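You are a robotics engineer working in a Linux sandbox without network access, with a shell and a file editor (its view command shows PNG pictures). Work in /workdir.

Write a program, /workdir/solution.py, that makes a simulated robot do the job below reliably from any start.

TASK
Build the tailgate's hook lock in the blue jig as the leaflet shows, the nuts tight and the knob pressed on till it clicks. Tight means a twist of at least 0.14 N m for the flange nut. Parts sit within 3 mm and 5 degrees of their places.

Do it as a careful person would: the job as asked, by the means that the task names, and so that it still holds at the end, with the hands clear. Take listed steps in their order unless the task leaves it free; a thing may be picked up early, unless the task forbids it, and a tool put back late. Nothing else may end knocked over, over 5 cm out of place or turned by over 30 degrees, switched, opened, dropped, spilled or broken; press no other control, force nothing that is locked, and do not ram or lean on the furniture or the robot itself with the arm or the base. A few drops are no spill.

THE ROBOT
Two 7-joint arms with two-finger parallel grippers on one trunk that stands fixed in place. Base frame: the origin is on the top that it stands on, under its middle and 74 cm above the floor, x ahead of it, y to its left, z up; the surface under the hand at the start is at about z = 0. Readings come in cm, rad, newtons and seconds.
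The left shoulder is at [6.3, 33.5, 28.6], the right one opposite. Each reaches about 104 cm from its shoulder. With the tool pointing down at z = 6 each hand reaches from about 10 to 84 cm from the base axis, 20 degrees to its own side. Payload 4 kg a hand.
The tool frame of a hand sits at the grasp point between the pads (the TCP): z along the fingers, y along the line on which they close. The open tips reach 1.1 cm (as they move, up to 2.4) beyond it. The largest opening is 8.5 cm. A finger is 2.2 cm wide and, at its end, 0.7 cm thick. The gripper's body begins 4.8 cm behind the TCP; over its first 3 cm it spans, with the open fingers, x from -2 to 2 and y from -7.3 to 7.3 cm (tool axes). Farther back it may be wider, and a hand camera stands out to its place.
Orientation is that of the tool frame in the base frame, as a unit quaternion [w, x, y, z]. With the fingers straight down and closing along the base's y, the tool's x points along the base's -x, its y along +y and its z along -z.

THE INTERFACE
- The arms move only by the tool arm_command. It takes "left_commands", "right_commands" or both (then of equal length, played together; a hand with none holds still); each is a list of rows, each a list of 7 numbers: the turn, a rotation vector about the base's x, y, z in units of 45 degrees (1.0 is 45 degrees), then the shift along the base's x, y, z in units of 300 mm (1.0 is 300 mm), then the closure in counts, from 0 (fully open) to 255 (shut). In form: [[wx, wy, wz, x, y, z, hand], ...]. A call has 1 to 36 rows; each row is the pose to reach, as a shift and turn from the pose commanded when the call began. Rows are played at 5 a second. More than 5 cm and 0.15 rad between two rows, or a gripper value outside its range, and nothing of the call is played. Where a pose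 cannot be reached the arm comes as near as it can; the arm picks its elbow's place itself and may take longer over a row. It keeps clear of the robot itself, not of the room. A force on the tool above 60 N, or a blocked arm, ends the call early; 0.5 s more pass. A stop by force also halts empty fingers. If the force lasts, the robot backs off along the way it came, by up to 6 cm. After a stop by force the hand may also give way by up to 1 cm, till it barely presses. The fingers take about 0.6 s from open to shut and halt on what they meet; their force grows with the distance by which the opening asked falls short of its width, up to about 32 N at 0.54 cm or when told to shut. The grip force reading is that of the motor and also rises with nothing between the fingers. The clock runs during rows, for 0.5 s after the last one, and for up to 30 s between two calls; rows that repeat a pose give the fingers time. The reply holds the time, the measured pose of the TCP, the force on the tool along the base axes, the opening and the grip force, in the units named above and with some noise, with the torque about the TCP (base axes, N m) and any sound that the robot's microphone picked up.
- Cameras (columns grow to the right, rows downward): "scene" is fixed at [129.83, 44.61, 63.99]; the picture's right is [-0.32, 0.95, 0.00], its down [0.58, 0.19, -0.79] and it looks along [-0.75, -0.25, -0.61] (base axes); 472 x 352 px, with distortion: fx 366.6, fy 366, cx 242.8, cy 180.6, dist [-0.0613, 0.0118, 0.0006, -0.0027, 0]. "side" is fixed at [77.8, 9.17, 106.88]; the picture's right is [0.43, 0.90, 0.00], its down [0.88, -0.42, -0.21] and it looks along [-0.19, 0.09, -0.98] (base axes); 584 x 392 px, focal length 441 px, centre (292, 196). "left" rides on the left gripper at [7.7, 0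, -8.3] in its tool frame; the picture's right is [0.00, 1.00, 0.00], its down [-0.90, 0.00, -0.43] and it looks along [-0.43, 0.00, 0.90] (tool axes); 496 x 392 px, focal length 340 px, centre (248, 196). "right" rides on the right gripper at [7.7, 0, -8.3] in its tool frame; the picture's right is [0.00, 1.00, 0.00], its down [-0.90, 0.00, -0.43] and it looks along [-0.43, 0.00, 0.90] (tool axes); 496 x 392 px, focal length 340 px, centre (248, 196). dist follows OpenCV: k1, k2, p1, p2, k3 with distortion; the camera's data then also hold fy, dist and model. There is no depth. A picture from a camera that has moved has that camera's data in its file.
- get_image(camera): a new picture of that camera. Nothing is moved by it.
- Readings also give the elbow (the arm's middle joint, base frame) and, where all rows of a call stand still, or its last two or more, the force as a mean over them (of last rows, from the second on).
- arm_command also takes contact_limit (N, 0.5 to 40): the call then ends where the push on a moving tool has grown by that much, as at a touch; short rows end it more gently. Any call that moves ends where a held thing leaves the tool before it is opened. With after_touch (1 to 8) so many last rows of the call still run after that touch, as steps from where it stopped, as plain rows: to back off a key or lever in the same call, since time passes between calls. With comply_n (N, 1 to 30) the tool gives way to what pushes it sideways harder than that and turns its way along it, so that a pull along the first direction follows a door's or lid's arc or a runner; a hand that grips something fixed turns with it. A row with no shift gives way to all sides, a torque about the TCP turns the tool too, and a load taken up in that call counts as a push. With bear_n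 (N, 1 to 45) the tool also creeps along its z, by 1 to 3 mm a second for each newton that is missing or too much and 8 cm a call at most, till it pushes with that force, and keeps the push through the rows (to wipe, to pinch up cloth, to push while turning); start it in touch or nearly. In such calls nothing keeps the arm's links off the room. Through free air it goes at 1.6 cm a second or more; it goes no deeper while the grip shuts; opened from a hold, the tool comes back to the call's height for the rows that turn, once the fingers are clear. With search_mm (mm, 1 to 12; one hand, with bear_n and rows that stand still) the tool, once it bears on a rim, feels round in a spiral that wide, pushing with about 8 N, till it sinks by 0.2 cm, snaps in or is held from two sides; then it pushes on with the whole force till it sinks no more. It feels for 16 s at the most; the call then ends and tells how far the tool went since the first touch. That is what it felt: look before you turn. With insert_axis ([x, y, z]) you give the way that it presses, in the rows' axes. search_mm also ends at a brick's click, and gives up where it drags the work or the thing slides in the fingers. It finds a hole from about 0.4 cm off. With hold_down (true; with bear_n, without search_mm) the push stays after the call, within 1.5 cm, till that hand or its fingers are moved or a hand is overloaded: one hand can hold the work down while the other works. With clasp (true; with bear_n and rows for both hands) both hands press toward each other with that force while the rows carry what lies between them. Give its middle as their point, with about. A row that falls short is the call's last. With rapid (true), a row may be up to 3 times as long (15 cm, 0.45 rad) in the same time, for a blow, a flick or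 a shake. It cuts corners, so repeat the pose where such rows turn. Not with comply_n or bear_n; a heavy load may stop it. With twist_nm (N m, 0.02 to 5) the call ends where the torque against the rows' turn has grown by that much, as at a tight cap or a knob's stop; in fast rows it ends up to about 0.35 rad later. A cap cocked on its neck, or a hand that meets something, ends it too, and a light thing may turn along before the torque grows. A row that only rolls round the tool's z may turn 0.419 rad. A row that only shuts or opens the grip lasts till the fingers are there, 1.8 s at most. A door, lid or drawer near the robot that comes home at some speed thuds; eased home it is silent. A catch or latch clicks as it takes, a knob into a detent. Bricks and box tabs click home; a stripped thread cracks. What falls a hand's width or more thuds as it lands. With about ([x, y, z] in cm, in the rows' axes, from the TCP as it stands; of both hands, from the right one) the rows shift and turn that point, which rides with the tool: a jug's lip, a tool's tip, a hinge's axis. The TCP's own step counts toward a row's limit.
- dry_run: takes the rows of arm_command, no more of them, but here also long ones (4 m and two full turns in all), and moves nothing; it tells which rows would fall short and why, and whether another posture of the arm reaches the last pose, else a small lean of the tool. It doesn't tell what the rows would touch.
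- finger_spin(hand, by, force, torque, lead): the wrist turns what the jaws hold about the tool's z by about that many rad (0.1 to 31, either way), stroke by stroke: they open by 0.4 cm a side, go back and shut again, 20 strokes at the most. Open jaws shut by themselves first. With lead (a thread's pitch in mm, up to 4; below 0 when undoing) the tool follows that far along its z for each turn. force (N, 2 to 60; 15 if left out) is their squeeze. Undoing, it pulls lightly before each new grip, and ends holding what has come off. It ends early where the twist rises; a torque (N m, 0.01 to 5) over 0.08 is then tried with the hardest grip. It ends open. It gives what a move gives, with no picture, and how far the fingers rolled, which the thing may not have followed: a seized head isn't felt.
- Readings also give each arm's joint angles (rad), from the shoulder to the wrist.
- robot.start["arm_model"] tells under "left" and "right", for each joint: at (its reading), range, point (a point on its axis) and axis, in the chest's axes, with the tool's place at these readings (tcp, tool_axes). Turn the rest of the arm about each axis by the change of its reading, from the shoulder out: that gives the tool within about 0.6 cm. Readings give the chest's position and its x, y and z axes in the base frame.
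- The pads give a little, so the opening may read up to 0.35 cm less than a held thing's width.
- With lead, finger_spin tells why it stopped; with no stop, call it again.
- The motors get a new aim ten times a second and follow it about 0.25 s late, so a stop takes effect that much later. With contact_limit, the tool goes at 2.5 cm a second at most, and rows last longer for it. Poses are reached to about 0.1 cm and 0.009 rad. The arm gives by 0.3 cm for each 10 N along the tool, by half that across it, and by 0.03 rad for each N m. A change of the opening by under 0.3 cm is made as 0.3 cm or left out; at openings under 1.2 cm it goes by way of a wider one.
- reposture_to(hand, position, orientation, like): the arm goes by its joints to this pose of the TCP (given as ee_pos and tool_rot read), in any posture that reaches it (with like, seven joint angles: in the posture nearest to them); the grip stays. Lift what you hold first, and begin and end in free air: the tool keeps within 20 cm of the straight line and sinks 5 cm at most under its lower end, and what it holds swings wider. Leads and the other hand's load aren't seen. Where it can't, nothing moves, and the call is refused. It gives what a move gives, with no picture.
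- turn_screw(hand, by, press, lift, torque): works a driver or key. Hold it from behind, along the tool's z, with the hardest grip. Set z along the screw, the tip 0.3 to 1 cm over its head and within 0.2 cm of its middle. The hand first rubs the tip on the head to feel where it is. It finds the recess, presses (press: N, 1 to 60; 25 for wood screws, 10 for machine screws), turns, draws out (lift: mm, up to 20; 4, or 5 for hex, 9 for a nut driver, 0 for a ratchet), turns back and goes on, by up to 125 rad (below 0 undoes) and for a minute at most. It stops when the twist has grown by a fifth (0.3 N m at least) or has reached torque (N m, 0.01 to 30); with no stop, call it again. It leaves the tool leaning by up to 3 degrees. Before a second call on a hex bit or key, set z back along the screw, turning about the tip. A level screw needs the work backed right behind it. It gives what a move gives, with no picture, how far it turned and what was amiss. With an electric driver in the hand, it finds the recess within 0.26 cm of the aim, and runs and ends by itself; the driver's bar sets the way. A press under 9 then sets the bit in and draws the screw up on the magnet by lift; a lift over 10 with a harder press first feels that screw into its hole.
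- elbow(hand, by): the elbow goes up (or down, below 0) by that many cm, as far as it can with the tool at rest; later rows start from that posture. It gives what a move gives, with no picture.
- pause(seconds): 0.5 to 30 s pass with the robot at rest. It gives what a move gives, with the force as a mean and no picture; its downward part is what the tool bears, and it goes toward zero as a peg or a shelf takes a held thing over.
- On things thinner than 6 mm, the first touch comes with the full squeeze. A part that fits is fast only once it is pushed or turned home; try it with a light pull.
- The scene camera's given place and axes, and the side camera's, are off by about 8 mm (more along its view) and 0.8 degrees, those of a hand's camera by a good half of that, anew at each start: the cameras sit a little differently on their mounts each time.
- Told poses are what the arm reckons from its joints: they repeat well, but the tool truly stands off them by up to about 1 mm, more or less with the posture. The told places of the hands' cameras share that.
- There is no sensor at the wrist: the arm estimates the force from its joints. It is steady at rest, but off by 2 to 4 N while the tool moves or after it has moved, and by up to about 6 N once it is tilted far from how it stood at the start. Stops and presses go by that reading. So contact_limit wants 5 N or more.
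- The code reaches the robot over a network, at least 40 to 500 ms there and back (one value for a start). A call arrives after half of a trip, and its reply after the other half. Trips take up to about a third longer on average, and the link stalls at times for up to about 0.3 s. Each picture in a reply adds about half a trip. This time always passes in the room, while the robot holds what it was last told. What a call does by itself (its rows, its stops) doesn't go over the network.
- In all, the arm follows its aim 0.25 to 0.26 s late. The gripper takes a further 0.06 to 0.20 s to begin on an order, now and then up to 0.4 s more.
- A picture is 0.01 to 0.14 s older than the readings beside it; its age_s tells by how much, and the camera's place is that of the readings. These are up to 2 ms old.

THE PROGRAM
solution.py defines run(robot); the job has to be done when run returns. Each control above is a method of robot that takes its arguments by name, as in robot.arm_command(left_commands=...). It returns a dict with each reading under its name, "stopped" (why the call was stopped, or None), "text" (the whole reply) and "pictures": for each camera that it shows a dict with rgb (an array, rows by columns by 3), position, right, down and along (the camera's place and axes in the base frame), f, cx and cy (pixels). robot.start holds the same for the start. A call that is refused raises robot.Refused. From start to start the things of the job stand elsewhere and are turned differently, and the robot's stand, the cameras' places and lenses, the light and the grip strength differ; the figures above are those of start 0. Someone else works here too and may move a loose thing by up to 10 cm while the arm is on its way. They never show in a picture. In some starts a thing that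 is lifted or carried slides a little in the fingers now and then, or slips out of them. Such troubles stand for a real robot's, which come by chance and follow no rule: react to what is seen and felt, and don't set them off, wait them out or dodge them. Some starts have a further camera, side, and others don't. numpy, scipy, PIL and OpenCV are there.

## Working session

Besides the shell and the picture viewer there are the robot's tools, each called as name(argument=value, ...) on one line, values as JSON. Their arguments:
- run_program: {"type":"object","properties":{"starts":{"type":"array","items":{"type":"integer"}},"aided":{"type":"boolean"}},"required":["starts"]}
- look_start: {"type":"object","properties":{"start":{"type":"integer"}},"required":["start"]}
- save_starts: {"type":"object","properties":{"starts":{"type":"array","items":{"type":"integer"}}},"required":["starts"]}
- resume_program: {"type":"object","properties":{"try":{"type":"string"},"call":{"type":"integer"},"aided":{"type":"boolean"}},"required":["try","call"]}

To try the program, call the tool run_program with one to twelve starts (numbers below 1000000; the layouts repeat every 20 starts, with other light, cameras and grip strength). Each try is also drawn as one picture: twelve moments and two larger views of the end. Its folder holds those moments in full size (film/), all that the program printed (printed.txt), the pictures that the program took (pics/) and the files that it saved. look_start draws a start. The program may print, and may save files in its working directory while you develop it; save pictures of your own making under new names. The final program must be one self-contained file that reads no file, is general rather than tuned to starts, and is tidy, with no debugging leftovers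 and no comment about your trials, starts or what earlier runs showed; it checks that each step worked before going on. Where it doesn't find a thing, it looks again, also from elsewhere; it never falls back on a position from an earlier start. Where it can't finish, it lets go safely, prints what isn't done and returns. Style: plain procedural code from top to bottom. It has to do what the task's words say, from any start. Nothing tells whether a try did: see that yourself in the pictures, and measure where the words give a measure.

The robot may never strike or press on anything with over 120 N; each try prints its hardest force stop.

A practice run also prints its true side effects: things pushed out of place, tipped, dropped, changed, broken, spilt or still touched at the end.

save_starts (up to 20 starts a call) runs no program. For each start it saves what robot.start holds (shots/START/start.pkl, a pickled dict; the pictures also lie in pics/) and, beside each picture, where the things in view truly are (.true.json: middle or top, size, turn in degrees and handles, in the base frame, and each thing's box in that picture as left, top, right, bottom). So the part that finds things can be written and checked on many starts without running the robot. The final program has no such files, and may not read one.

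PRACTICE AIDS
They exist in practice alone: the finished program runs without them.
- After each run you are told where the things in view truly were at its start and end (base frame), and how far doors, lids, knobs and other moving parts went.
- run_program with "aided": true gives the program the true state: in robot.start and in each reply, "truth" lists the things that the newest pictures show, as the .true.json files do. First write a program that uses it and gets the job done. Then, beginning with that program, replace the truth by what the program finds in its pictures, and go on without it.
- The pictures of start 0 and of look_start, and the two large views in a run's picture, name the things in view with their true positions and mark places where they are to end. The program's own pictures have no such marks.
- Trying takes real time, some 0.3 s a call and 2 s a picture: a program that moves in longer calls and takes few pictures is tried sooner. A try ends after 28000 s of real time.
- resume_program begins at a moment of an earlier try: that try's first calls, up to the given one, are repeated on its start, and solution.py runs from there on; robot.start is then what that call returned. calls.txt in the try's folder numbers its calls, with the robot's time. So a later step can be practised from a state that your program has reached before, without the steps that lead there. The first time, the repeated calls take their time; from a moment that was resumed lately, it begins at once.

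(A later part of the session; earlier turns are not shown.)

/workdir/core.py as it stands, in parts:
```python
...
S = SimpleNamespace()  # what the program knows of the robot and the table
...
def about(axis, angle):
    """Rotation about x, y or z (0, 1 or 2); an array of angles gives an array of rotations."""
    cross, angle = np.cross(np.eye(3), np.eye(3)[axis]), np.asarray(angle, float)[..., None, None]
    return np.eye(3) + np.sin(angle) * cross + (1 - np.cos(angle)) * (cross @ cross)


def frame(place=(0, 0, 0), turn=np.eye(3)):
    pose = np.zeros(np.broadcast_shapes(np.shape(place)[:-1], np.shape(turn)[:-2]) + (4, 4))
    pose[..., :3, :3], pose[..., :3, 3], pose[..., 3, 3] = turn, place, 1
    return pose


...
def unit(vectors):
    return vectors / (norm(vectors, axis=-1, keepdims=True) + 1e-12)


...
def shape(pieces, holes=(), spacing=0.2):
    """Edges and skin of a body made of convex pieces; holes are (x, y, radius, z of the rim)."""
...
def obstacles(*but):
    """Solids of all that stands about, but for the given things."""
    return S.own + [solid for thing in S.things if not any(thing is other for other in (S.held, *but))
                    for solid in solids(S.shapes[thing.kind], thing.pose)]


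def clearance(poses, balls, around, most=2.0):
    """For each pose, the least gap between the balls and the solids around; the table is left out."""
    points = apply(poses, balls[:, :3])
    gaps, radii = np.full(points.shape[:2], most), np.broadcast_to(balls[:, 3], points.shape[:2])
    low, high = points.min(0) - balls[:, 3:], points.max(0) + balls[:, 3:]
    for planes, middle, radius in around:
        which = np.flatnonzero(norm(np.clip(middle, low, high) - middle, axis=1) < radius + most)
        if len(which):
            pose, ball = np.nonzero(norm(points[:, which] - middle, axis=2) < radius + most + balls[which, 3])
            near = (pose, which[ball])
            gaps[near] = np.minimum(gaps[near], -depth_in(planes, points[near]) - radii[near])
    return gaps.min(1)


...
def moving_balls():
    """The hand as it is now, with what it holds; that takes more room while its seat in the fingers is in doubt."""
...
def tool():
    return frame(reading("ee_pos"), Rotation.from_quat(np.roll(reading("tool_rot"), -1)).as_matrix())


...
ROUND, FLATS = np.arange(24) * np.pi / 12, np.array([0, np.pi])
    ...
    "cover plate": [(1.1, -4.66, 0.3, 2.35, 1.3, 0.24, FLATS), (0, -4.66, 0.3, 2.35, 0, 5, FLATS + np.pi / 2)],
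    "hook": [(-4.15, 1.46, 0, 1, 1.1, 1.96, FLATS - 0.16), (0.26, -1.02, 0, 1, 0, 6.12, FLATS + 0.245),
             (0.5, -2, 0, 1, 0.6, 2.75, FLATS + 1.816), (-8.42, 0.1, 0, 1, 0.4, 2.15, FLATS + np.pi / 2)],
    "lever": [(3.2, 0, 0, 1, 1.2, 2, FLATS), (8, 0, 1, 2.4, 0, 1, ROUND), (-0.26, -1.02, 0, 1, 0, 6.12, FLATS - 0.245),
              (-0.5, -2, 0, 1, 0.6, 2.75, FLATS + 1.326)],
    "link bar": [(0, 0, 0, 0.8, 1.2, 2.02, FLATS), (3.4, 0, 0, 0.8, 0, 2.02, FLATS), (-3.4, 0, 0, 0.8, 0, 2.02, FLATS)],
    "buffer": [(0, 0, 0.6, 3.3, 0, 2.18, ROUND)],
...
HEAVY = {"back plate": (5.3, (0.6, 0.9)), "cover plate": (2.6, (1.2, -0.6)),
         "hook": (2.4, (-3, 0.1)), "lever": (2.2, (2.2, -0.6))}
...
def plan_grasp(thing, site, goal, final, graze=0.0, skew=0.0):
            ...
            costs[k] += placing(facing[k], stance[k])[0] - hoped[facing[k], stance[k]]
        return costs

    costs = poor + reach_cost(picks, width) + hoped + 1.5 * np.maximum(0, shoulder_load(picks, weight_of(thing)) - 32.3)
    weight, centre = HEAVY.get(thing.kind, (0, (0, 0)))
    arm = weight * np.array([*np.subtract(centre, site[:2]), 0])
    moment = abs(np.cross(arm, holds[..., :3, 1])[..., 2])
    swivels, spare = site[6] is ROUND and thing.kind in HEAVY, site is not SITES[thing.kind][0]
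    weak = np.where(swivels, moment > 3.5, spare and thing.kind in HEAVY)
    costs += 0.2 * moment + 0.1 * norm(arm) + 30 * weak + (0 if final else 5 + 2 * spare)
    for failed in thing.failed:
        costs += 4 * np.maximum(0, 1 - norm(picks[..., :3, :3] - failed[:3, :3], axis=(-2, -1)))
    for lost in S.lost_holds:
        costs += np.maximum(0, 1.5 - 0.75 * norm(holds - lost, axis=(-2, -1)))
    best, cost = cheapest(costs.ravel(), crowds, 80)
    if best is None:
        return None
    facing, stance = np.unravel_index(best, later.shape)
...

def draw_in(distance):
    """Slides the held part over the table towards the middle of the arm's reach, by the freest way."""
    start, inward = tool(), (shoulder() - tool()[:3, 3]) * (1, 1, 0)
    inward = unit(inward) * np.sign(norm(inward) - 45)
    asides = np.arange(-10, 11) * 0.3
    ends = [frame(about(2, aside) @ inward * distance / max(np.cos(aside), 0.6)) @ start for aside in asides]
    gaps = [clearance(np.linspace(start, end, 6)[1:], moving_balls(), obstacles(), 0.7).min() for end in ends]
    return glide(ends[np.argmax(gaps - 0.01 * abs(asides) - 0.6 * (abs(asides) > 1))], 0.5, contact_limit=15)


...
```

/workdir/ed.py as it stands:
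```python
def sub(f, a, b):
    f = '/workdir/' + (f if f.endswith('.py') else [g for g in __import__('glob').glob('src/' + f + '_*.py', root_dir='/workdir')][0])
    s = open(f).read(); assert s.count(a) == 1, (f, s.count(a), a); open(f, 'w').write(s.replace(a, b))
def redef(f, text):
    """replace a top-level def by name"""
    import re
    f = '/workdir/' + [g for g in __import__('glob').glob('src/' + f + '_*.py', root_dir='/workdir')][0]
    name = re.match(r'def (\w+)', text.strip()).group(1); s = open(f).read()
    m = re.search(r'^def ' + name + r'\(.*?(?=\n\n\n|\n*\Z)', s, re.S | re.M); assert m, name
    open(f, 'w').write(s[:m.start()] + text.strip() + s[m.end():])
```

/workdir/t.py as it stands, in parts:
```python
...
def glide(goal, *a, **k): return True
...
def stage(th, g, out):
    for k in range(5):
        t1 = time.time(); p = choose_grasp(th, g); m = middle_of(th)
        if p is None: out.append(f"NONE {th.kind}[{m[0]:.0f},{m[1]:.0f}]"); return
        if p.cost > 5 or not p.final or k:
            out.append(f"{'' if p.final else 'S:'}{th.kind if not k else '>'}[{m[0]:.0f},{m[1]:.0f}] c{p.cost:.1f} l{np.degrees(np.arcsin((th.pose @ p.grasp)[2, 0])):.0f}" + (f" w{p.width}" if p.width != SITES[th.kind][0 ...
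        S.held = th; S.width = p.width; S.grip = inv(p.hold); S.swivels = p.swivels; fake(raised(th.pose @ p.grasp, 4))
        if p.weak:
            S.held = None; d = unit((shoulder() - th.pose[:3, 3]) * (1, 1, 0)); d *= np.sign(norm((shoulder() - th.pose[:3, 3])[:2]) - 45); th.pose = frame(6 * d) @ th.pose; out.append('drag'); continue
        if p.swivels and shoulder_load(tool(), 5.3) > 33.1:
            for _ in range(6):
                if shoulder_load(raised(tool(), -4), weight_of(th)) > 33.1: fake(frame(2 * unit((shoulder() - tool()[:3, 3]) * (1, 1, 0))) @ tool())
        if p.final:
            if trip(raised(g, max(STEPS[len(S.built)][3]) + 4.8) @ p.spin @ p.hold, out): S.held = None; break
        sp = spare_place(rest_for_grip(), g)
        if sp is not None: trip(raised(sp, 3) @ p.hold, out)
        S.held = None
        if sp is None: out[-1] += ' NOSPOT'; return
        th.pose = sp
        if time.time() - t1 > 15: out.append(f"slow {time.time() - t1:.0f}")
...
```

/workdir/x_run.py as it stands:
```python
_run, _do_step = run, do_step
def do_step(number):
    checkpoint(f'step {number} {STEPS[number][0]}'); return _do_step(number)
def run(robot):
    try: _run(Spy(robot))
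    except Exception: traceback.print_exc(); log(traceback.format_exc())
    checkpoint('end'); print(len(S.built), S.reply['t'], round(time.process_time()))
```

```bash
cd /workdir && cat ed.py && cat > /tmp/e1.py <<'EOF'
exec(open('/workdir/ed.py').read())
sub('g', '''    "hook": [(-4.15, 1.46, 0, 1, 1.1, 1.96, FLATS - 0.16), (0.26, -1.02, 0, 1, 0, 6.12, FLATS + 0.245),
             (0.5, -2, 0, 1, 0.6, 2.75, FLATS + 1.816), (-8.42, 0.1, 0, 1, 0.4, 2.15, FLATS + np.pi / 2)],
    "lever": [(3.2, 0, 0, 1, 1.2, 2, FLATS), (8, 0, 1, 2.4, 0, 1, ROUND), (-0.26, -1.02, 0, 1, 0, 6.12, FLATS - 0.245),
              (-0.5, -2, 0, 1, 0.6, 2.75, FLATS + 1.326)],
''', '''    "hook": [(-4.15, 1.46, 0, 1, 1.1, 1.96, FLATS - 0.16), (0.26, -1.02, 0, 1, 0, 6.12, FLATS + 0.245),
             (-8.42, 0.1, 0, 1, 0.4, 2.15, FLATS + np.pi / 2)],
    "lever": [(3.2, 0, 0, 1, 1.2, 2, FLATS), (8, 0, 1, 2.4, 0, 1, ROUND),
              (-0.26, -1.02, 0, 1, 0, 6.12, FLATS - 0.245)],
''')
sub('g', '''    weak = np.where(swivels, moment > 3.5, spare and thing.kind in HEAVY)
''', '''    weak = swivels & (moment > (3.5 if thing.kind == "back plate" else 5.5))  # a stud turns between the pads
''')
redef('h', '''def draw_in(distance):
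    """Slides the held part over the table towards the middle of the arm's reach, by the freest way."""
    start = tool()
    inward = unit((S.home[:3, 3] - start[:3, 3]) * (1, 1, 0))
    ends = [frame(about(2, aside) @ inward * distance / np.cos(aside)) @ start
            for aside in (0, -0.3, 0.3, -0.6, 0.6, -0.9, 0.9)]
    gaps = [clearance(np.linspace(start, end, 6)[1:], moving_balls(), obstacles(), 0.7).min() for end in ends]
    return glide(ends[np.argmax(gaps)], 0.5, contact_limit=15)
''')
sub('d', 'np.full(points.shape[:2], most)', 'np.full(points.shape[:2], float(most))')
EOF
python /tmp/e1.py && grep -n "clearance(" src/*.py && sed -i 's|d = unit((shoulder() - th.pose\[:3, 3\]) \* (1, 1, 0)); d \*= np.sign(norm((shoulder() - th.pose\[:3, 3\])\[:2\]) - 45);|d = unit((np.array([42, 24 * S.side, 0]) - th.pose[:3, 3]) * (1, 1, 0));|' t.py && python build.py && (N=8 python t.py 16 9 & N=8 python t.py 12 13; wait)
```

```text
def sub(f, a, b):
    f = '/workdir/' + (f if f.endswith('.py') else [g for g in __import__('glob').glob('src/' + f + '_*.py', root_dir='/workdir')][0])
    s = open(f).read(); assert s.count(a) == 1, (f, s.count(a), a); open(f, 'w').write(s.replace(a, b))
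def redef(f, text):
    """replace a top-level def by name"""
    import re
    f = '/workdir/' + [g for g in __import__('glob').glob('src/' + f + '_*.py', root_dir='/workdir')][0]
    name = re.match(r'def (\w+)', text.strip()).group(1); s = open(f).read()
    m = re.search(r'^def ' + name + r'\(.*?(?=\n\n\n|\n*\Z)', s, re.S | re.M); assert m, name
    open(f, 'w').write(s[:m.start()] + text.strip() + s[m.end():])
src/d_arm.py:104:def clearance(poses, balls, around, most=2.0):
src/d_arm.py:134:    return np.minimum(clearance(poses, balls, obstacles()), lowest(poses, balls) - S.table)
src/f_find.py:209:    gap = np.minimum(clearance(frame(points), np.zeros((1, 4)), obstacles()), points[:, 2] - S.table).min()
src/g_grasp.py:79:            gap = np.minimum(clearance(lifted, balls, around, 1.0) + graze, lowest(lifted, balls) - S.table)
src/g_grasp.py:80:            clear = (gap > 0.1) & (clearance(lifted, balls, itself, 0.5) > 0.12)
src/g_grasp.py:205:        gap = clearance(poses[group], np.c_[points, 0 * points[:, 0]], around, 3.5)
src/h_handle.py:99:    gaps = [clearance(np.linspace(start, end, 6)[1:], moving_balls(), obstacles(), 0.7).min() for end in ends]
undefined set() long [] lines 1939
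12 8s back plate[(1, 9, 0.0), (1, 24, 0.0)] 0s | hook[23,-28] c6.0 l-16
16 11s S:lever[6,-21] c11.8 l-32 w1 | >[25,-7] c1.6 l0
13 9s S:hook[14,-22] c10.2 l-24 | >[30,-7] c3.4 l0
9 10s back plate[89,14] c5.5 l48 | S:lever[94,32] c10.1 l32 | >[57,3] c1.1 l0
```

```bash
cd /workdir && grep -n -A14 "plan lever 12.822" runs/027_start56/log.txt | cut -c1-250; sed -n 1,400p src/f_find.py
```

```text
512:   # plan lever 12.822 False [ -0.796 -23.066   3.815] -32.0
513-368 t=653.0 arm_co 5r d=[-7.945 -2.972 -9.756] w=[-0.267  0.173  0.409] g=200  -> [-0.79, -23.08, 6.19] F [0.4, -0.6, -1.4] T [0.07, -0.01, -0.22] op 1.84 0.0  | 
514-369 image right
515-370 t=655.9 arm_co 7r d=[-0.002  0.004 -2.409] w=[ 0.001  0.002 -0.001] g=200 {'contact_limit': 9} -> [-0.78, -23.09, 3.85] F [-0.5, 0.1, 0.1] T [-0.09, -0.3, 0.03] op 1.84 0.0  | 
516-371 t=657.3 arm_co 2r d=[0. 0. 0.] w=[0. 0. 0.] g=254  -> [-0.77, -23.1, 3.85] F [0.4, -0.2, -0.2] T [-0.03, -0.25, -0.07] op 1.0 38.7  | 
517-372 image right
518-   # grip lever 0.963 [0.02  0.027 0.048 0.009 0.003 0.   ] 1.0
519-373 t=660.6 arm_co 9r d=[ 0.015 -0.019  4.017] w=[0.002 0.003 0.002] g=254 {'contact_limit': 11.2} -> [-0.78, -23.09, 7.81] F [0.0, -0.6, -2.7] T [0.14, 0.04, -0.57] op 1.0 38.2  | 
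520-374 image right
521-   # grip lever 0.961 [-0.002 -0.011 -0.048 -0.006 -0.001  0.003] 1.0
522-375 t=665.4 arm_co 3r d=[-0.007  0.007  8.985] w=[ 0.001 -0.002 -0.002] g=254  -> [-0.76, -23.14, 16.89] F [0.5, -0.3, -3.9] T [-0.03, 0.11, -0.49] op 1.0 38.8  | 
523-376 t=669.2 repost   -> [36.24, -2.45, 16.8] F [-0.6, 1.4, -0.4] T [-0.2, -0.01, -0.22] op 1.0 38.8  | 
524-377 t=670.8 arm_co 4r d=[-0.031 -0.008 -9.977] w=[ 0.     0.009 -0.003] g=254  -> [36.24, -2.43, 6.83] F [-1.3, 2.3, 1.0] T [-0.24, -0.19, -0.02] op 0.0 27.2 stopped in row 4: the held thing left the tool | 
525-   # SLIPPED lever [28.987 -5.931  2.99 ]
526-378 t=672.3 arm_co 3r d=[0.    0.    7.105] w=[0. 0. 0.] g=254  -> [36.25, -2.39, 13.96] F [-1.3, 2.9, 0.5] T [-0.36, -0.03, -0.32] op 0.0 27.8  | 


# ---------------------------------------------------------------- Finding the loose parts

CELL = 0.15  # of the maps in which outlines are sought

# For each kind: its colour, how many there are, its turns of symmetry (0 if round), and how it may rest,
# as (height of its origin, tilt); the usual way comes first.
KINDS = {
    "back plate": ("steel", 1, 1, [(0, 0)]),
    "cover plate": ("steel", 1, 1, [(0, 0)]),
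    "hook": ("gold", 1, 1, [(0, 0)]),
    "lever": ("grey", 1, 1, [(0, 0)]),
    "link bar": ("steel", 1, 2, [(0, 0)]),
    "pin block": ("brown", 1, 2, [(0, 0)]),
    "washer stand": ("brown", 1, 2, [(0, 0)]),
    "knob": ("red", 1, 0, [(0, 0), (0.95, 1.35), (3.3, np.pi)]),
    "safety pin": ("green", 1, 0, [(0.3, 1.41), (5.8, np.pi)]),
    "washer": ("gold", 2, 0, [(1.2, 0), (0, 0)]),
    "buffer": ("grey", 1, 0, [(0, 0), (1.09, np.pi / 2)]),
    "bush": ("gold", 2, 0, [(0, 0), (0.79, np.pi / 2)]),
    "collar": ("steel", 2, 0, [(0, 0), (1.25, np.pi / 2)]),
    "nut": ("steel", 3, 6, [(0, 0), (1.1, 1.76), (1.4, np.pi)]),
    "link pin": ("steel", 2, 0, [(2.5, 0), (0.79, np.pi / 2), (2.7, np.pi)]),
}
HOLDERS = {"link pin": "pin block", "washer": "washer stand"}


def part_of(thing):
    return S.shapes[thing.kind], thing.pose


def middle_of(thing):
    corners = S.shapes[thing.kind].corners
    return apply(thing.pose, (corners.min(0) + corners.max(0)) / 2)


def clear_part(view):
    """A mask of the picture's part in which the table shows from near enough."""
    rows, columns = view.image.shape[:2]
    pixels = np.stack(np.meshgrid(np.arange(4, columns, 8), np.arange(4, rows, 8)), -1)
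    rays = unit(np.dstack([(pixels - view.centre) / view.focal, np.ones(pixels.shape[:2])])) @ view.camera[:3, :3].T
    eye = view.camera[:3, 3]
    points = eye + rays * ((eye[2] - S.table - 1) / np.maximum(-rays[..., 2:], 0.01))
    blockers = view.blockers + S.own[:-1] + solids(S.shapes["leaflet"], S.leaflet.pose)
    clear = ~hidden(points.reshape(-1, 3), eye, blockers).reshape(rays.shape[:2]) & (rays[..., 2] < -0.5)
    return cv2.resize(cv2.erode(np.float32(clear), np.ones((3, 3)), borderValue=0), (columns, rows))


def edge_map(views, height, corner, size):
    """The edges on a level plane as the views agree on them, each a complex number with its angle doubled."""
    total, weight = np.zeros(size[::-1], np.complex64), 0.7
    cells = np.array([[CELL, 0, corner[0]], [0, CELL, corner[1]], [0, 0, height], [0, 0, 1]])
    for view in views:
        if not hasattr(view, "layers"):
            logs = np.log(view.image + 20)
            shade = logs.mean(-1, keepdims=True)
            view.layers = np.dstack([1.15 * (logs - shade) + 0.58 * shade, clear_part(view)])
        lens = np.array([[view.focal, 0, view.centre[0]], [0, view.focal, view.centre[1]], [0, 0, 1]])
        plane = cv2.warpPerspective(view.layers, lens @ inv(view.camera)[:3] @ cells, size,
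                                    flags=cv2.INTER_LINEAR | cv2.WARP_INVERSE_MAP)
        x, y, wide, high = cv2.boundingRect(np.uint8(plane[..., 3] > 0))
        if wide:
            part = plane[y:y + high, x:x + wide, :3]
            slope = cv2.Sobel(part, -1, 1, 0, scale=1 / 8) + 1j * cv2.Sobel(part, -1, 0, 1, scale=1 / 8)
            tensor = (slope * slope).sum(-1)
            total[y:y + high, x:x + wide] += plane[y:y + high, x:x + wide, 3] * tensor / (abs(tensor) + 0.003)
            weight = weight + plane[..., 3]
    return total / weight


def resting(kind, rest):
    """A part's pose at rest over the base's origin, and the points and directions of its main edges from above."""
    body, eye = S.shapes[kind], np.array([0.2, 0.1, 300.0])
    pose = frame((0, 0, S.table + rest[0]), about(1, rest[1]) @ about(2, np.pi / 6 * (kind == "nut")))
    rows = contour(body, apply(inv(pose), eye))
    points, directions = apply(pose, rows[:, 0]), rows[:, 1] @ pose[:3, :3].T
    level = (abs(directions[:, 2]) < 0.4) & ~hidden(points, eye, solids(body, pose))
    heights = points[level, 2]
    height = max(heights, key=lambda z: (abs(heights - z) < 0.3).sum() + 0.01 * z)
    level &= abs(points[:, 2] - height) < 0.3 + 1.5 * np.sin(rest[1])
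    return pose, points[level], directions[level]


def best_matches(kind, rest, views, middle, reach, count):
    """The poses within reach of a point at which a resting part's outline from above best matches the edges."""
    pose, points, directions = resting(kind, rest)
    corner, size = np.subtract(middle[:2], reach), tuple(2 * fft.next_fast_len(int(r / CELL)) for r in reach)
    edges, cell = edge_map(views, np.median(points[:, 2]), corner, size), CELL
    spots, across, turns = points[:, :2] @ (1, 1j), -(directions[:, :2] @ (1, 1j)) ** 2, KINDS[kind][2]
    if abs(spots).max() > 4:
        edges, cell = 1.3 * (ndimage.uniform_filter(edges, 3)[::2, ::2]), 2 * CELL
    sweep = 2 * np.pi if 0 < rest[1] < np.pi else 2 * np.pi / turns if turns else 0.01
    spectrum, best, best_yaw = fft.fft2(edges), np.zeros(edges.shape), np.zeros(edges.shape)
    for yaw in np.arange(0, sweep, 1.8 * cell / abs(spots).max()):
        stencil, turned = np.zeros(edges.shape, np.complex64), spots * np.exp(1j * yaw) / cell
        np.add.at(stencil, (np.rint(turned.imag).astype(int), np.rint(turned.real).astype(int)),
                  across * np.exp(2j * yaw) / len(spots))
        score = fft.ifft2(spectrum * fft.fft2(stencil).conj()).real
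        best_yaw[score > best] = yaw
        best = np.maximum(best, score)
    row, column = np.nonzero((best == ndimage.maximum_filter(best, 9)) & (best > 0.25))
    order = np.argsort(-best[row, column])[:count]
    return [flat(corner[0] + cell * x, corner[1] + cell * y, 0, best_yaw[y, x]) @ pose
            for y, x in zip(row[order], column[order])]


def colour_share(kind, pose, views, blockers):
    """The share of a part's skin that has its colour in the views."""
    body, hits = S.shapes[kind], [np.zeros(1)]
    rows = body.skin[::max(1, len(body.skin) // 300)]
    if kind == "safety pin":
        rows = rows[rows[:, 0, 2] > 3.9]
    low, high = COLOURS[KINDS[kind][0]]
    for view in views:
        eye = apply(inv(pose), view.camera[:3, 3])
        points, _ = visible(body, pose, view, rows[(unit(eye - rows[:, 0]) * rows[:, 1]).sum(1) > 0.25], blockers)
        column, row = np.rint(project(view, points)).astype(int).T
        tint = tints(view.image[row, column]) - view.wood
        hits.append(np.where(view.image[row, column].max(1) > 235, 0.5, ((tint > low) & (tint < high)).all(-1)))
    return np.concatenate(hits).mean()


def views_of(point, views, most=4):
    """The nearest few of the views that show a point."""
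    showing = [view for view in views if in_picture(view, project(view, point), 10)
               and not hidden(point[None], view.camera[:3, 3], view.blockers + S.own[:-1])[0]]
    return sorted(showing, key=lambda view: norm(view.camera[:3, 3] - point))[:most]


def likeness(kind, pose, views, blockers):
    """How well a part at a pose matches the views in outline and colour."""
    colour = colour_share(kind, pose, views, blockers)
    return support(S.shapes[kind], pose, views, blockers) * min(1, 0.3 + 1.5 * colour) + 0.1 * (kind == "safety pin")


def refit(thing, views, blockers, sink=0.02, fallen=False):
    """Fits a loose thing to the views, and tells how well it then matches. A fallen one may lean on something."""
    body, middle, axis = S.shapes[thing.kind], frame(middle_of(thing)), thing.pose[:3, 2]
    starts = [(thing.pose, (0.5, 0.5, 0.3 if fallen else sink, 1e-4, 1e-4, 0.2), 0)]
    if abs(axis[2]) < 0.999:
        leans = [np.eye(4)] + [frame(along * axis + 0.5 * UP, rot(tilt * np.cross(UP, axis)))
                               for tilt in (-0.2, 0.2) for along in (-0.5, 0, 0.5)]
    else:
        tilts = ((0.1, 0.5), (0.2, 1), (0.35, 1.6)) if thing.kind in HEAVY else ((0.25, 0.3),)
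        leans = [frame(up * UP, rot(tilt * way)) for tilt, up in tilts for way in ring(0, 0, 1, 0, 6) if fallen]
    starts += [(middle @ lean @ inv(middle) @ thing.pose, (0.5, 0.5, 0.3, 0.1, 0.1, 0.2), 0.1) for lean in leans]
    thing.match, reaches = -1, (10, 7, 4, 3, 2, 1.5) if fallen and thing.kind in HEAVY else (4, 3, 2, 1.5)
    for start, slack, doubt in starts:
        if thing.match + doubt < 0.9:
            pose = fit([(body, start)], views, middle, slack, blockers, reaches) @ start
            match = likeness(thing.kind, pose, views, blockers) - doubt
            if match > thing.match:
                thing.pose, thing.match = pose, match
    return thing.match


def overlap(thing, other):
    """The share of a thing that lies over or under another."""
    skin = S.shapes[thing.kind].skin[:, 0]
    points = apply(thing.pose, skin[::max(1, len(skin) // 100)]) * (1, 1, 0) - UP
    return hidden(points, points.mean(0) + 300 * UP, solids(S.shapes[other.kind], other.pose)).mean()


def loose(kind=None):
    return [thing for thing in S.things if thing.kind in KINDS and kind in (None, thing.kind)
            and not thing.built and thing is not S.held]


def missing():
    return [kind for kind in SITES if sum(thing.kind == kind for thing in S.things) < KINDS[kind][1]]


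def stands_free(thing, most):
    """Whether a thing's place is not another's, and it has a holder under it if it stands raised."""
    others = [other for other in S.things if other is not S.held]
    shares = [(other.kind == HOLDERS.get(thing.kind), overlap(thing, other)) for other in others]
    needs_holder = thing.kind in HOLDERS and thing.pose[2, 3] > S.table + 1
    return (all(holder or share < most for holder, share in shares)
            and all(norm((middle_of(other) - middle_of(thing))[:2]) > 1.2 for other in others if other.kind in SITES)
            and (not needs_holder or any(holder and share > 0.3 for holder, share in shares))
            and all(overlap(other, thing) < most or HOLDERS.get(other.kind) == thing.kind for other in others))


def take_stock(views, middle, reach):
    """Adds to the known things what stands in the usual way within reach (in x and y) of a point, large ones first."""
    for kinds in (list(KINDS)[:7], list(KINDS)[7:]):
        blockers, found = obstacles(), []
        for kind in kinds:
            _, count, _, rests = KINDS[kind]
            if sum(thing.kind == kind and thing.built for thing in S.things) == count:
                continue
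            for pose in best_matches(kind, rests[0], views, middle, reach, count + 5):
                thing = SimpleNamespace(kind=kind, pose=pose)
                showing = views_of(middle_of(thing), views)
                if showing and colour_share(kind, pose, showing, blockers) > 0.15 and stands_free(thing, 0.75):
                    refit(thing, showing, blockers)
                    found.append(thing)
        for thing in sorted(found, key=lambda thing: -thing.match):
            if thing.match > 0.68 and stands_free(thing, 0.6):
                new_thing(thing.kind, thing.pose, thing.match)


def can_lie_there(thing, slack):
    """Whether a thing touches the table or another thing, and does not lie in any."""
    skin, others = S.shapes[thing.kind].skin, [other for other in S.things if other is not S.held]
    skin = skin[::max(1, len(skin) // 150)]
    points, core = apply(thing.pose, skin[:, 0]), apply(thing.pose, skin[:, 0] - 0.1 * skin[:, 1]) + slack / 2 * UP
    gap = np.minimum(clearance(frame(points), np.zeros((1, 4)), obstacles()), points[:, 2] - S.table).min()
    buried = np.any([core[:, 2] < S.table] + [inside(S.shapes[other.kind], other.pose, core) for other in others], 0)
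    twins = [other for other in others if other.kind == thing.kind and norm(middle_of(other) - middle_of(thing)) < 1]
    return gap < slack and buried.mean() < slack / 2 and not twins


def shown_share(thing, views, blockers):
    """The share of a thing's outline that other things leave in view."""
    shown, whole = (sum(len(outline(*part_of(thing), view, around)[0]) for view in views) for around in (blockers, ()))
    return shown / (whole + 1)


def fallen_ones(kind, views, middle, reach):
    """Whatever may be a part that has fallen, in any way and on anything, the best match first."""
    poses = [pose for height, tilt in KINDS[kind][3] for level in (0, 1.1, 2.3, 3.5, 4.8)
             for pose in best_matches(kind, (height + level, tilt), views, middle, reach, 4 if level else 7)]
    if kind.endswith("plate"):  # its outline is much the same either way round
        corners = S.shapes[kind].corners
        poses += [pose @ flat(*(corners.min(0) + corners.max(0))[:2], 0, np.pi) for pose in poses]
    number = len(S.built)
    if kind == STEPS[number][0]:
        poses += [raised(goal_of(number), height) for height in (0, 1, *STEPS[number][3])]
    blockers, likely, found = obstacles(), [], []
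    for pose in poses:
        thing = SimpleNamespace(kind=kind, pose=pose)
        thing.views = views_of(middle_of(thing), views)
        thing.match = colour_share(kind, pose, thing.views, blockers)
        if thing.match > 0.15 and (kind in HEAVY or can_lie_there(thing, 0.6)):
            likely.append(thing)
    for thing in sorted(likely, key=lambda thing: -thing.match)[:24 if kind in HEAVY else None]:
        if 0.25 < refit(thing, thing.views, blockers, fallen=True) < 0.7 and 0.8 < thing.pose[2, 2] < 0.999:
            refit(thing, thing.views, blockers, fallen=True)  # it may lean further
        if can_lie_there(thing, 0.3) and shown_share(thing, thing.views, blockers) > 0.3:
            found.append(thing)
    return sorted(found, key=lambda thing: -thing.match)


def view_round(point, distance, count):
    views = []
    for _ in range(count):
        views += look_at(point, distance, unlike=views, slant=0.45)
    return views


def search(kind, views, middle, reach):
    """Seeks a missing part in views, and looks closer at what may be it; tells whether it was found."""
    take_stock(views, middle, reach)
    seen, found = [], []
    for thing in fallen_ones(kind, views, middle, reach) if kind in missing() else []:
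        spot, size = middle_of(thing), norm(np.ptp(S.shapes[kind].corners, axis=0))
        unseen = len(seen) < 4 and all(norm(spot - other) > 3 for other in seen)
        if unseen and thing.match > 0.3 and all(other.match < 0.75 for other in found):
            seen.append(spot)
            found += fallen_ones(kind, view_round(spot, 17 + size / 2, 3), spot, (4 + size, 4 + size))[:1]
            note("closer", kind, thing.match, spot, [(round(t.match, 2), t.pose[:3, 3], t.pose[:3, 2]) for t in found[::-1]])
    best = max(found, key=lambda thing: thing.match, default=None)
    if best is not None and best.match > 0.6:
        new_thing(kind, best.pose, best.match)
    return kind not in missing()


def forget(thing):
    """Strikes a thing off the known ones, to be sought round its last place."""
    S.things = [other for other in S.things if other is not thing]
    S.lost.append((thing.kind, middle_of(thing)))


def search_lost():
    """Looks for what has gone from its place, round that place first."""
    while S.lost:
        kind, spot = S.lost.pop()
        if kind in missing():
            set_fingers(OPEN)
            spot = np.array([*spot[:2], S.table])
            search(kind, view_round(spot, 30, 3), spot, (24, 24))


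def search_table(kind):
    """Looks for a part all over the table, and again from other places; tells whether it was found."""
    set_fingers(OPEN)
    return any(search(kind, view_table(shift), *table_side()) for shift in (5, -3, 1))
```

```bash
cd /workdir && cat src/c_see.py src/e_look.py
```

```text
# ---------------------------------------------------------------- Matching shapes to pictures

def project(view, points):
    local = apply(inv(view.camera), points)
    return local[..., :2] / np.maximum(local[..., 2:], 0.1) * view.focal + view.centre


def in_picture(view, pixels, border=3):
    return ((pixels > border) & (pixels < np.array(view.image.shape[1::-1]) - 1 - border)).all(-1)


def sample(image, pixels):
    return cv2.remap(image, pixels.astype(np.float32), None, cv2.INTER_CUBIC,
                     borderMode=cv2.BORDER_REPLICATE)


def solids(body, pose):
    """The planes of a placed body's pieces, each set with a ball that holds the piece."""
    return [(planes @ inv(pose), apply(pose, piece.mean(0)), norm(piece - piece.mean(0), axis=1).max())
            for planes, piece in zip(body.planes, body.pieces)]


def hidden(points, eye, blockers):
    """Which points a blocker hides from the eye."""
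    covered, ray = np.zeros(len(points), bool), unit(points - eye)
    for planes, middle, radius in blockers:
        along = ray @ (middle - eye)
        near = np.flatnonzero(~covered & ((middle - eye) @ (middle - eye) - along ** 2 < radius ** 2))
        if len(near):
            here = points[near] @ planes[:, :3].T + planes[:, 3] + 0.015
            there = planes[:, :3] @ eye + planes[:, 3] + 0.015
            cut = here / np.where(here == there, 1e-9, here - there)
            covered[near] = (~((here > 0) & (there > 0)).any(1)
                             & (np.where(here > 0, cut, 0).max(1) < np.where(there > 0, cut, 1).min(1)))
    return covered


def visible(body, pose, view, rows, blockers):
    """Of rows that begin with a point and a direction on a body, those in view, in the base frame."""
    points, directions = apply(pose, rows[:, 0]), rows[:, 1] @ pose[:3, :3].T
    seen = in_picture(view, project(view, points))
    seen[seen] = ~hidden(points[seen], view.camera[:3, 3], [*view.blockers, *solids(body, pose), *blockers])
    return points[seen], directions[seen]


def contour(body, eye):
    """The edges that show from an eye in the body's frame: its silhouette and its sharp creases."""
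    points, _, first, second = body.edges.transpose(1, 0, 2)
    front, back = (((eye - points) * normal).sum(1) > 0 for normal in (first, second))
    return body.edges[(front != back) | (front & ((first * second).sum(1) < 0.8))]


def outline(body, pose, view, blockers=()):
    return visible(body, pose, view, contour(body, apply(inv(pose), view.camera[:3, 3])), blockers)


def contrast(step, level):
    """The strength of a colour step; a change of hue counts for more than one of shade."""
    shade = step.mean(-1, keepdims=True)
    return np.sqrt(shade[..., 0] ** 2 + 4 * ((step - shade) ** 2).mean(-1)) / (level + 20)


def seek_edges(view, points, directions, reach):
    """Seeks an edge within reach pixels across each point.

    Gives how far off it is, how a shift of the point changes that, and how clear the edge is.
    """
    if not len(points):
        return np.zeros(0), np.zeros((0, 3)), np.zeros(0)
    pixels = project(view, points)
    along = unit(project(view, points + 0.01 * directions) - pixels)
    across = np.c_[-along[:, 1], along[:, 0]]
    steps = np.arange(-reach - 1.5, reach + 1.6, 0.5)
    lines = pixels[:, None] + steps[:, None] * across[:, None]
    profile = sum(sample(view.image, lines + k * along[:, None]) for k in (-1, 0, 1)) / 3
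    strength = contrast(profile[:, 2:] - profile[:, :-2], profile.mean((1, 2))[:, None])
    peaks = (strength[:, 1:-1] >= strength[:, :-2]) & (strength[:, 1:-1] > strength[:, 2:])
    best = np.argmax(peaks * np.minimum(strength[:, 1:-1], 0.15) * np.exp(-(steps[2:-2] / reach) ** 2), 1)
    row = np.arange(len(points))
    before, peak, after = strength[row, best], strength[row, best + 1], strength[row, best + 2]
    offset = steps[2:-2][best] + 0.25 * (before - after) / np.minimum(before - 2 * peak + after, -1e-9)
    found = peaks[row, best] & (peak > 0.025)
    local = apply(inv(view.camera), points)
    slope = np.c_[across, -(across * local[:, :2]).sum(1) / local[:, 2]] * view.focal / local[:, 2:]
    return found * offset, slope @ view.camera[:3, :3].T, found * np.minimum(peak / 0.08, 1)


def solve(slopes, offsets, weights, reach, slack, drift):
    """The step that best explains the offsets, leaves outliers out and keeps the drift in its slack."""
    step, stiffness = np.zeros(len(slack)), 1 / np.square(slack)
    for scale in np.geomspace(reach, max(0.45, reach / 6), 8):
        pull = slopes.T * weights / (1 + ((offsets - slopes @ step) / scale) ** 2)
        step = np.linalg.solve(pull @ slopes + np.diag(stiffness), pull @ offsets - stiffness * drift)
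    return step


def fit(parts, views, pivot, slack, blockers=(), reaches=(4, 3, 2, 1.5)):
    """The motion that brings the outlines of parts, as (body, pose), onto the edges in the views.

    The slack tells how freely they may shift along the pivot's axes and turn about them.
    """
    step, motion = np.zeros(6), np.eye(4)
    for reach in reaches:
        found, moved = [], [(body, motion @ pose) for body, pose in parts]
        each_other = [solid for part in moved for solid in solids(*part)] if len(parts) > 1 else []
        for view in views:
            outlines = [outline(*part, view, [*blockers, *each_other]) for part in moved]
            points, directions = (np.vstack(column) for column in zip(*outlines))
            offset, slope, weight = seek_edges(view, points, directions, reach)
            slope = slope @ pivot[:3, :3]
            found.append(np.c_[slope, np.cross(apply(inv(pivot), points) - step[:3], slope), offset, weight])
        found = np.vstack(found)
        step += solve(found[:, :6], found[:, 6], found[:, 7], reach, slack, step)
        motion = pivot @ frame(step[:3], rot(step[3:])) @ inv(pivot)
    return motion


def support(body, pose, views, blockers=()):
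    """The share of a body's outline that lies on edges in the views."""
    hits = [np.zeros(1)]
    for view in views:
        offset, _, weight = seek_edges(view, *outline(body, pose, view, blockers), 2)
        hits.append(np.minimum(1, 1.5 * weight) * (abs(offset) < 1.1))
    return np.concatenate(hits).mean()


# ---------------------------------------------------------------- Colours

# Bounds on log(red / green), log(blue / green) and log(green), each less that of the table's wood.
COLOURS = {
    "steel": ((-0.32, 0.1, -1.1), (-0.04, 0.47, 9)),
    "grey": ((-0.32, 0.1, -9), (0.06, 0.5, 0.05)),
    "black": ((-0.38, 0.0, -9), (0.1, 0.55, -0.3)),
    "white": ((-0.38, 0.1, 0.1), (-0.04, 0.52, 9)),
    "gold": ((-0.2, -9, -1.6), (0.45, -0.26, 9)),
    "brown": ((0.08, -0.5, -2), (0.45, -0.06, 9)),
    "blue": ((-1.2, 0.46, -1.2), (-0.28, 1.2, 9)),
    "red": ((0.5, -0.5, -9), (9, 0.6, 9)),
    "green": ((-9, -0.6, -9), (-0.45, 0.42, 9)),
}


def tints(image):
    red, green, blue = np.moveaxis(np.log(np.maximum(image, 0) + 4), -1, 0)
    return np.stack([red - green, blue - green, green], -1)


def table_grid(step):
    return np.stack(np.meshgrid(np.arange(15, 95, step), np.arange(-38, 38, step), 0.0), -1).reshape(-1, 3)


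def wood_tint(views):
    found = []
    for view in views:
        pixels = project(view, table_grid(1.0))
        column, row = pixels[in_picture(view, pixels)].T.astype(int)
        found.append(tints(view.image[row, column]))
    found = np.vstack(found)
    return np.median(found[(found[:, 1] < -0.15) & (found[:, 2] > 3.3)], 0)


def coloured(view, colour):
    low, high = COLOURS[colour]
    tint = tints(view.image) - view.wood
    return ((tint > low) & (tint < high)).all(-1)


def find_by_colour(colour, corners, views, poses):
    """The pose at which a four-cornered face has the colour along its border and nothing beside it has."""
    middle = corners.mean(0)
    border = np.linspace(corners, np.roll(corners, 1, 0), 13)[1:-1].reshape(-1, 3)
    inward = unit(middle - (corners + np.roll(corners, 1, 0)) / 2)
    step = np.tile(inward, (11, 1)) * 0.6
    points, sign = apply(poses, np.vstack([border + step, border - step])), np.repeat([1, -1], len(border))
    score = np.zeros(len(poses))
    for view in views:
        mask = cv2.GaussianBlur(coloured(view, colour).astype(np.float32), (0, 0), 1)
        pixels = project(view, points)
        seen = in_picture(view, pixels)
        pixels = np.where(seen[..., None], pixels + 0.5, 0).astype(int)
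        score += (seen * (mask[pixels[..., 1], pixels[..., 0]] - 0.5)) @ sign
    return poses[np.argmax(score)], score.max() / len(border)


def poses_round(pose, reach, turn, count=9):
    span = np.linspace(-1, 1, count)
    return pose_grid(pose[0, 3] + reach * span, pose[1, 3] + reach * span, yaw_of(pose) + turn * span)


# ---------------------------------------------------------------- Taking pictures

def make_view(picture):
    """A picture without its lens's distortion, with the camera's pose as told."""
    centre, focal = np.array([picture["cx"], picture["cy"]]) - 0.5, picture["f"]
    rgb = picture["rgb"]
    if "dist" in picture:
        lens, ideal = (np.array([[focal, 0, centre[0]], [0, fy, centre[1]], [0, 0, 1]])
                       for fy in (picture.get("fy", focal), focal))
        rgb = cv2.undistort(rgb, lens, np.array(picture["dist"], float), None, ideal)
    axes = Rotation.from_matrix(np.c_[picture["right"], picture["down"], picture["along"]]).as_matrix()
    return SimpleNamespace(image=cv2.GaussianBlur(rgb.astype(np.float32), (0, 0), 0.6), focal=focal, centre=centre,
                           camera=frame(picture["position"], axes), blockers=[])


def snap():
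    """A picture from the hand camera."""
    view = make_view(S.robot.get_image(camera=S.hand)["pictures"][S.hand])
    S.biases.append(change(view.camera, tool() @ MOUNT))  # the camera's told pose is off by a steady amount
    view.told, view.opening, view.wood = view.camera, opening(), S.wood
    return placed(view)


def placed(view):
    view.tool = nudged(view.told, np.median(S.biases, 0)) @ inv(MOUNT)
    view.camera = view.tool @ S.mount
    view.blockers = solids(finger_solids(view.opening), view.tool)
    return view


def altered(view, **changes):
    return SimpleNamespace(**{**vars(view), **changes})


def cheapest(costs, extra_cost, batch=60):
    """The index with the least cost, and that cost; extra_cost is dear and is asked for as few as can be."""
    order, best, least = np.argsort(costs), None, np.inf
    for first in range(0, len(order), batch):
        group = order[first:first + batch]
        group = group[costs[group] < least]
        if not len(group):
            break
        total = costs[group] + extra_cost(group)
        if total.min() < least:
            best, least = group[np.argmin(total)], total.min()
    return best, least


def strain(margin):
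    """The cost of a posture near the joints' limits."""
    return np.where(margin > 0.06, 8 * np.maximum(0, 0.4 - margin) ** 2, np.inf)


def look_at(point, distance, like=None, unlike=(), subject=None, slant=0.25):
    """Takes a picture of a point, from a posture near the pose like and from other sides than the views unlike."""
    yaw, lean, aside, stretch = (values.ravel() for values in np.meshgrid(
        np.arange(24) * np.pi / 12, np.radians([-40, -27, -14, 0, 13, 26, 40, 55]), (-0.2, 0, 0.2), (1, 1.3, 1.7)))
    turn = attitude(yaw, lean)
    if like is not None:
        turn[lean == 0] = about(2, wrap(yaw[lean == 0]) / 3) @ like[:3, :3]
    ray = np.einsum("nij,nj->ni", turn @ S.mount[:3, :3], unit(np.c_[aside, 0 * aside - 0.08, 0 * aside + 1]))
    eyes = point - ray * distance * stretch[:, None]
    poses = frame(eyes - turn @ S.mount[:3, 3], turn)
    joints, margin = joints_for(poses)
    way = joint_distance(joints, reading("joint angles"))
    way = 0.55 * way if like is None else 0.15 * way + joint_distance(joints, joints_for(like)[0])
    steep = np.arccos(np.clip(-ray[:, 2], -1, 1))
    costs = strain(margin) + way + 2 * np.maximum(0, steep - slant) ** 2 + 1.5 * (stretch - 1) + abs(aside)
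    for view in unlike:
        costs += 12 * np.maximum(0, 0.36 - norm(ray - unit(point - view.camera[:3, 3]), axis=1))
    blockers = obstacles(subject)

    def in_the_way(group):
        covered = [hidden(point[None] + 0.3 * UP, eye, blockers)[0] for eye in eyes[group]]
        return np.where(free_room(poses[group]) > 1.2, 3.0 * np.array(covered), np.inf)

    best, _ = cheapest(costs, in_the_way, 20)
    return [snap()] if best is not None and travel(poses[best]) else []


# ---------------------------------------------------------------- Setting up

def new_thing(kind, pose, match=1.0):
    thing = SimpleNamespace(kind=kind, pose=pose, match=match, built=False, failed=[], tries=0)
    S.things.append(thing)
    return thing


def find_roughly(thing, colour, corners, views, poses=None):
    """Places a thing by the colour of a four-cornered face, at or near its known pose; tells whether it was seen."""
    if poses is not None:
        thing.pose = find_by_colour(colour, corners, views, poses)[0]
    for reach, turn in ((5, 0.15), (1.2, 0.04), (0.3, 0.01)):
        thing.pose, score = find_by_colour(colour, corners, views, poses_round(thing.pose, reach, turn, 13))
    return score > 0.25


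def find_jig(views, poses=None):
    return find_roughly(S.jig, "blue", box(-15, 15, -6.8, 6.8, 0, 1)[[1, 5, 7, 3]], views, poses)


def find_leaflet(views, poses=None):
    return find_roughly(S.leaflet, "white", LEAFLET, views, poses)


def plain_views(pictures):
    """Views with their cameras' poses as told, each with the wood's tint as it shows there."""
    views = [make_view(picture) for picture in pictures.values()]
    for view in views:
        view.wood = wood_tint([view])
    return views


def rest_other_arm():
    """Lifts the idle arm over the leaflet and draws it back to its own side; tells whether it got there."""
    S.hand = "right" if S.side > 0 else "left"
    S.aim = start = tool()
    for place in ((*start[:2, 3], 38), (46, -27 * S.side, 43)):
        glide(frame(place, start[:3, :3]))
    rested = tool()[1, 3] * S.side < -24
    S.hand = "left" if S.side > 0 else "right"
    S.aim = tool()
    return rested


def pad_shape(width):
    tip, y = tip_at(width) + 0.02, width / 2 + 0.04
    pad = slab([(x, z, 0.5) for x in (-0.6, 0.6) for z in (tip - 0.5, tip - 3.25)], y, y + 0.67)[:, [0, 2, 1]]
    pads = shape([pad, pad * (1, -1, 1)], spacing=0.15)
    pads.edges = pads.edges[pads.edges[:, 0, 2] > tip - 2.6]
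    return pads


def calibrate(views):
    """Finds how the hand camera sits on its mount, from the jig's edges and the finger pads."""
    pads, plate = pad_shape(views[0].opening), shape([box(-15, 15, -6.8, 6.8, 0.98, 1)], spacing=0.5)
    slack = (5, 5, 0.1, 1e-5, 1e-5, 0.1, 0.3, 0.3, 0.3, 0.01, 0.01, 0.01)
    masks = [[cv2.GaussianBlur(np.repeat(200 * mask[..., None], 3, 2).astype(np.float32), (0, 0), 1)
              for mask in (coloured(view, "blue"), coloured(view, "black"))] for view in views]
    for reach in (20, 12, 7, 4, 3, 2, 1.5, 1.5):
        found = []
        for view, (blue, black) in zip(views, masks):
            placed(view)
            rough = reach > 3
            outer = altered(view, image=blue if rough else view.image)
            points, directions = outline(plate if rough else S.shapes["jig"], S.jig.pose, outer)
            offset, slope, weight = seek_edges(outer, points, directions, reach)
            lever, axes = np.cross(points - view.camera[:3, 3], slope), view.tool[:3, :3]
            found.append(np.c_[slope, np.cross(points - S.jig.pose[:3, 3], slope), -slope @ axes, -lever @ axes,
                               offset, weight])
            inner = altered(view, image=black if rough else view.image, camera=S.mount, blockers=[])
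            rows = contour(pads, S.mount[:3, 3])
            rows = rows[np.einsum("nd,nkd->nk", S.mount[:3, 3] - rows[:, 0], rows[:, 2:]).min(1) < 0]
            points, directions = visible(pads, np.eye(4), inner, rows, ())
            offset, slope, weight = seek_edges(inner, points, directions, reach)
            lever = np.cross(points - S.mount[:3, 3], slope)
            found.append(np.c_[0 * slope, 0 * slope, -slope, -lever, offset, 0.3 * weight])
        found = np.vstack(found)
        drift = np.r_[0, 0, S.jig.pose[2, 3], 0, 0, 0, change(MOUNT, S.mount)]
        step = solve(found[:, :12], found[:, 12], found[:, 13], reach, slack, drift)
        S.jig.pose, S.mount = nudged(S.jig.pose, step[:6]), nudged(S.mount, step[6:])
        if reach == 4:
            turned = [S.jig.pose, S.jig.pose @ flat(0, 0, 0, np.pi)]
            S.jig.pose = max(turned, key=lambda pose: support(S.shapes["jig"], pose, views))
    S.table = S.jig.pose[2, 3]
    return support(S.shapes["jig"], S.jig.pose, [placed(view) for view in views]) > 0.5


def view_jig():
    """Pictures of the jig from all round, near and far."""
    views, middle = [], S.jig.pose[:3, 3]
    outward = np.arctan2(*(middle - shoulder())[1::-1])
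    for along, yaw, lean, distance in ((-9, -135, 5, 21), (9, -90, 0, 28), (9, -45, 25, 19), (0, 0, 25, 36),
                                       (-8, 0, -10, 24), (-9, 45, 20, 19), (0, 90, 30, 30), (9, 135, 5, 21)):
        turn = attitude(outward + np.radians(yaw), np.radians(lean))
        eye = middle + (along, 0, 1) - turn @ MOUNT[:3, 2] * distance
        pose = frame(eye - turn @ MOUNT[:3, 3], turn)
        if joints_for(pose)[1] > 0.06 and free_room(pose[None])[0] > 1.5 and travel(pose):
            views.append(snap())
    return views


def table_side():
    """The middle of the table's working side, and its reach in x and y."""
    return (51, 12 * S.side), (57, 32)


def view_table(shift=0.0):
    """Pictures that cover the table on the jig's side."""
    spots = [(96, 30), (88, 18), (96, 6), (82, -2), (70, 10), (76, 30), (54, 30),
             (48, 6), (30, 28), (26, 4), (14, -4), (4, 14), (10, 22), (16, 34)]
    return [view for x, y in spots for view in look_at(np.array([x + shift, (y - shift) * S.side, S.table]), 33)]
```

```bash
cd /workdir && python build.py dev.py x_run.py && cp -r src src_029 && python -c "import ast;ast.parse(open('solution.py').read())"
```

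```text
(no output)
```

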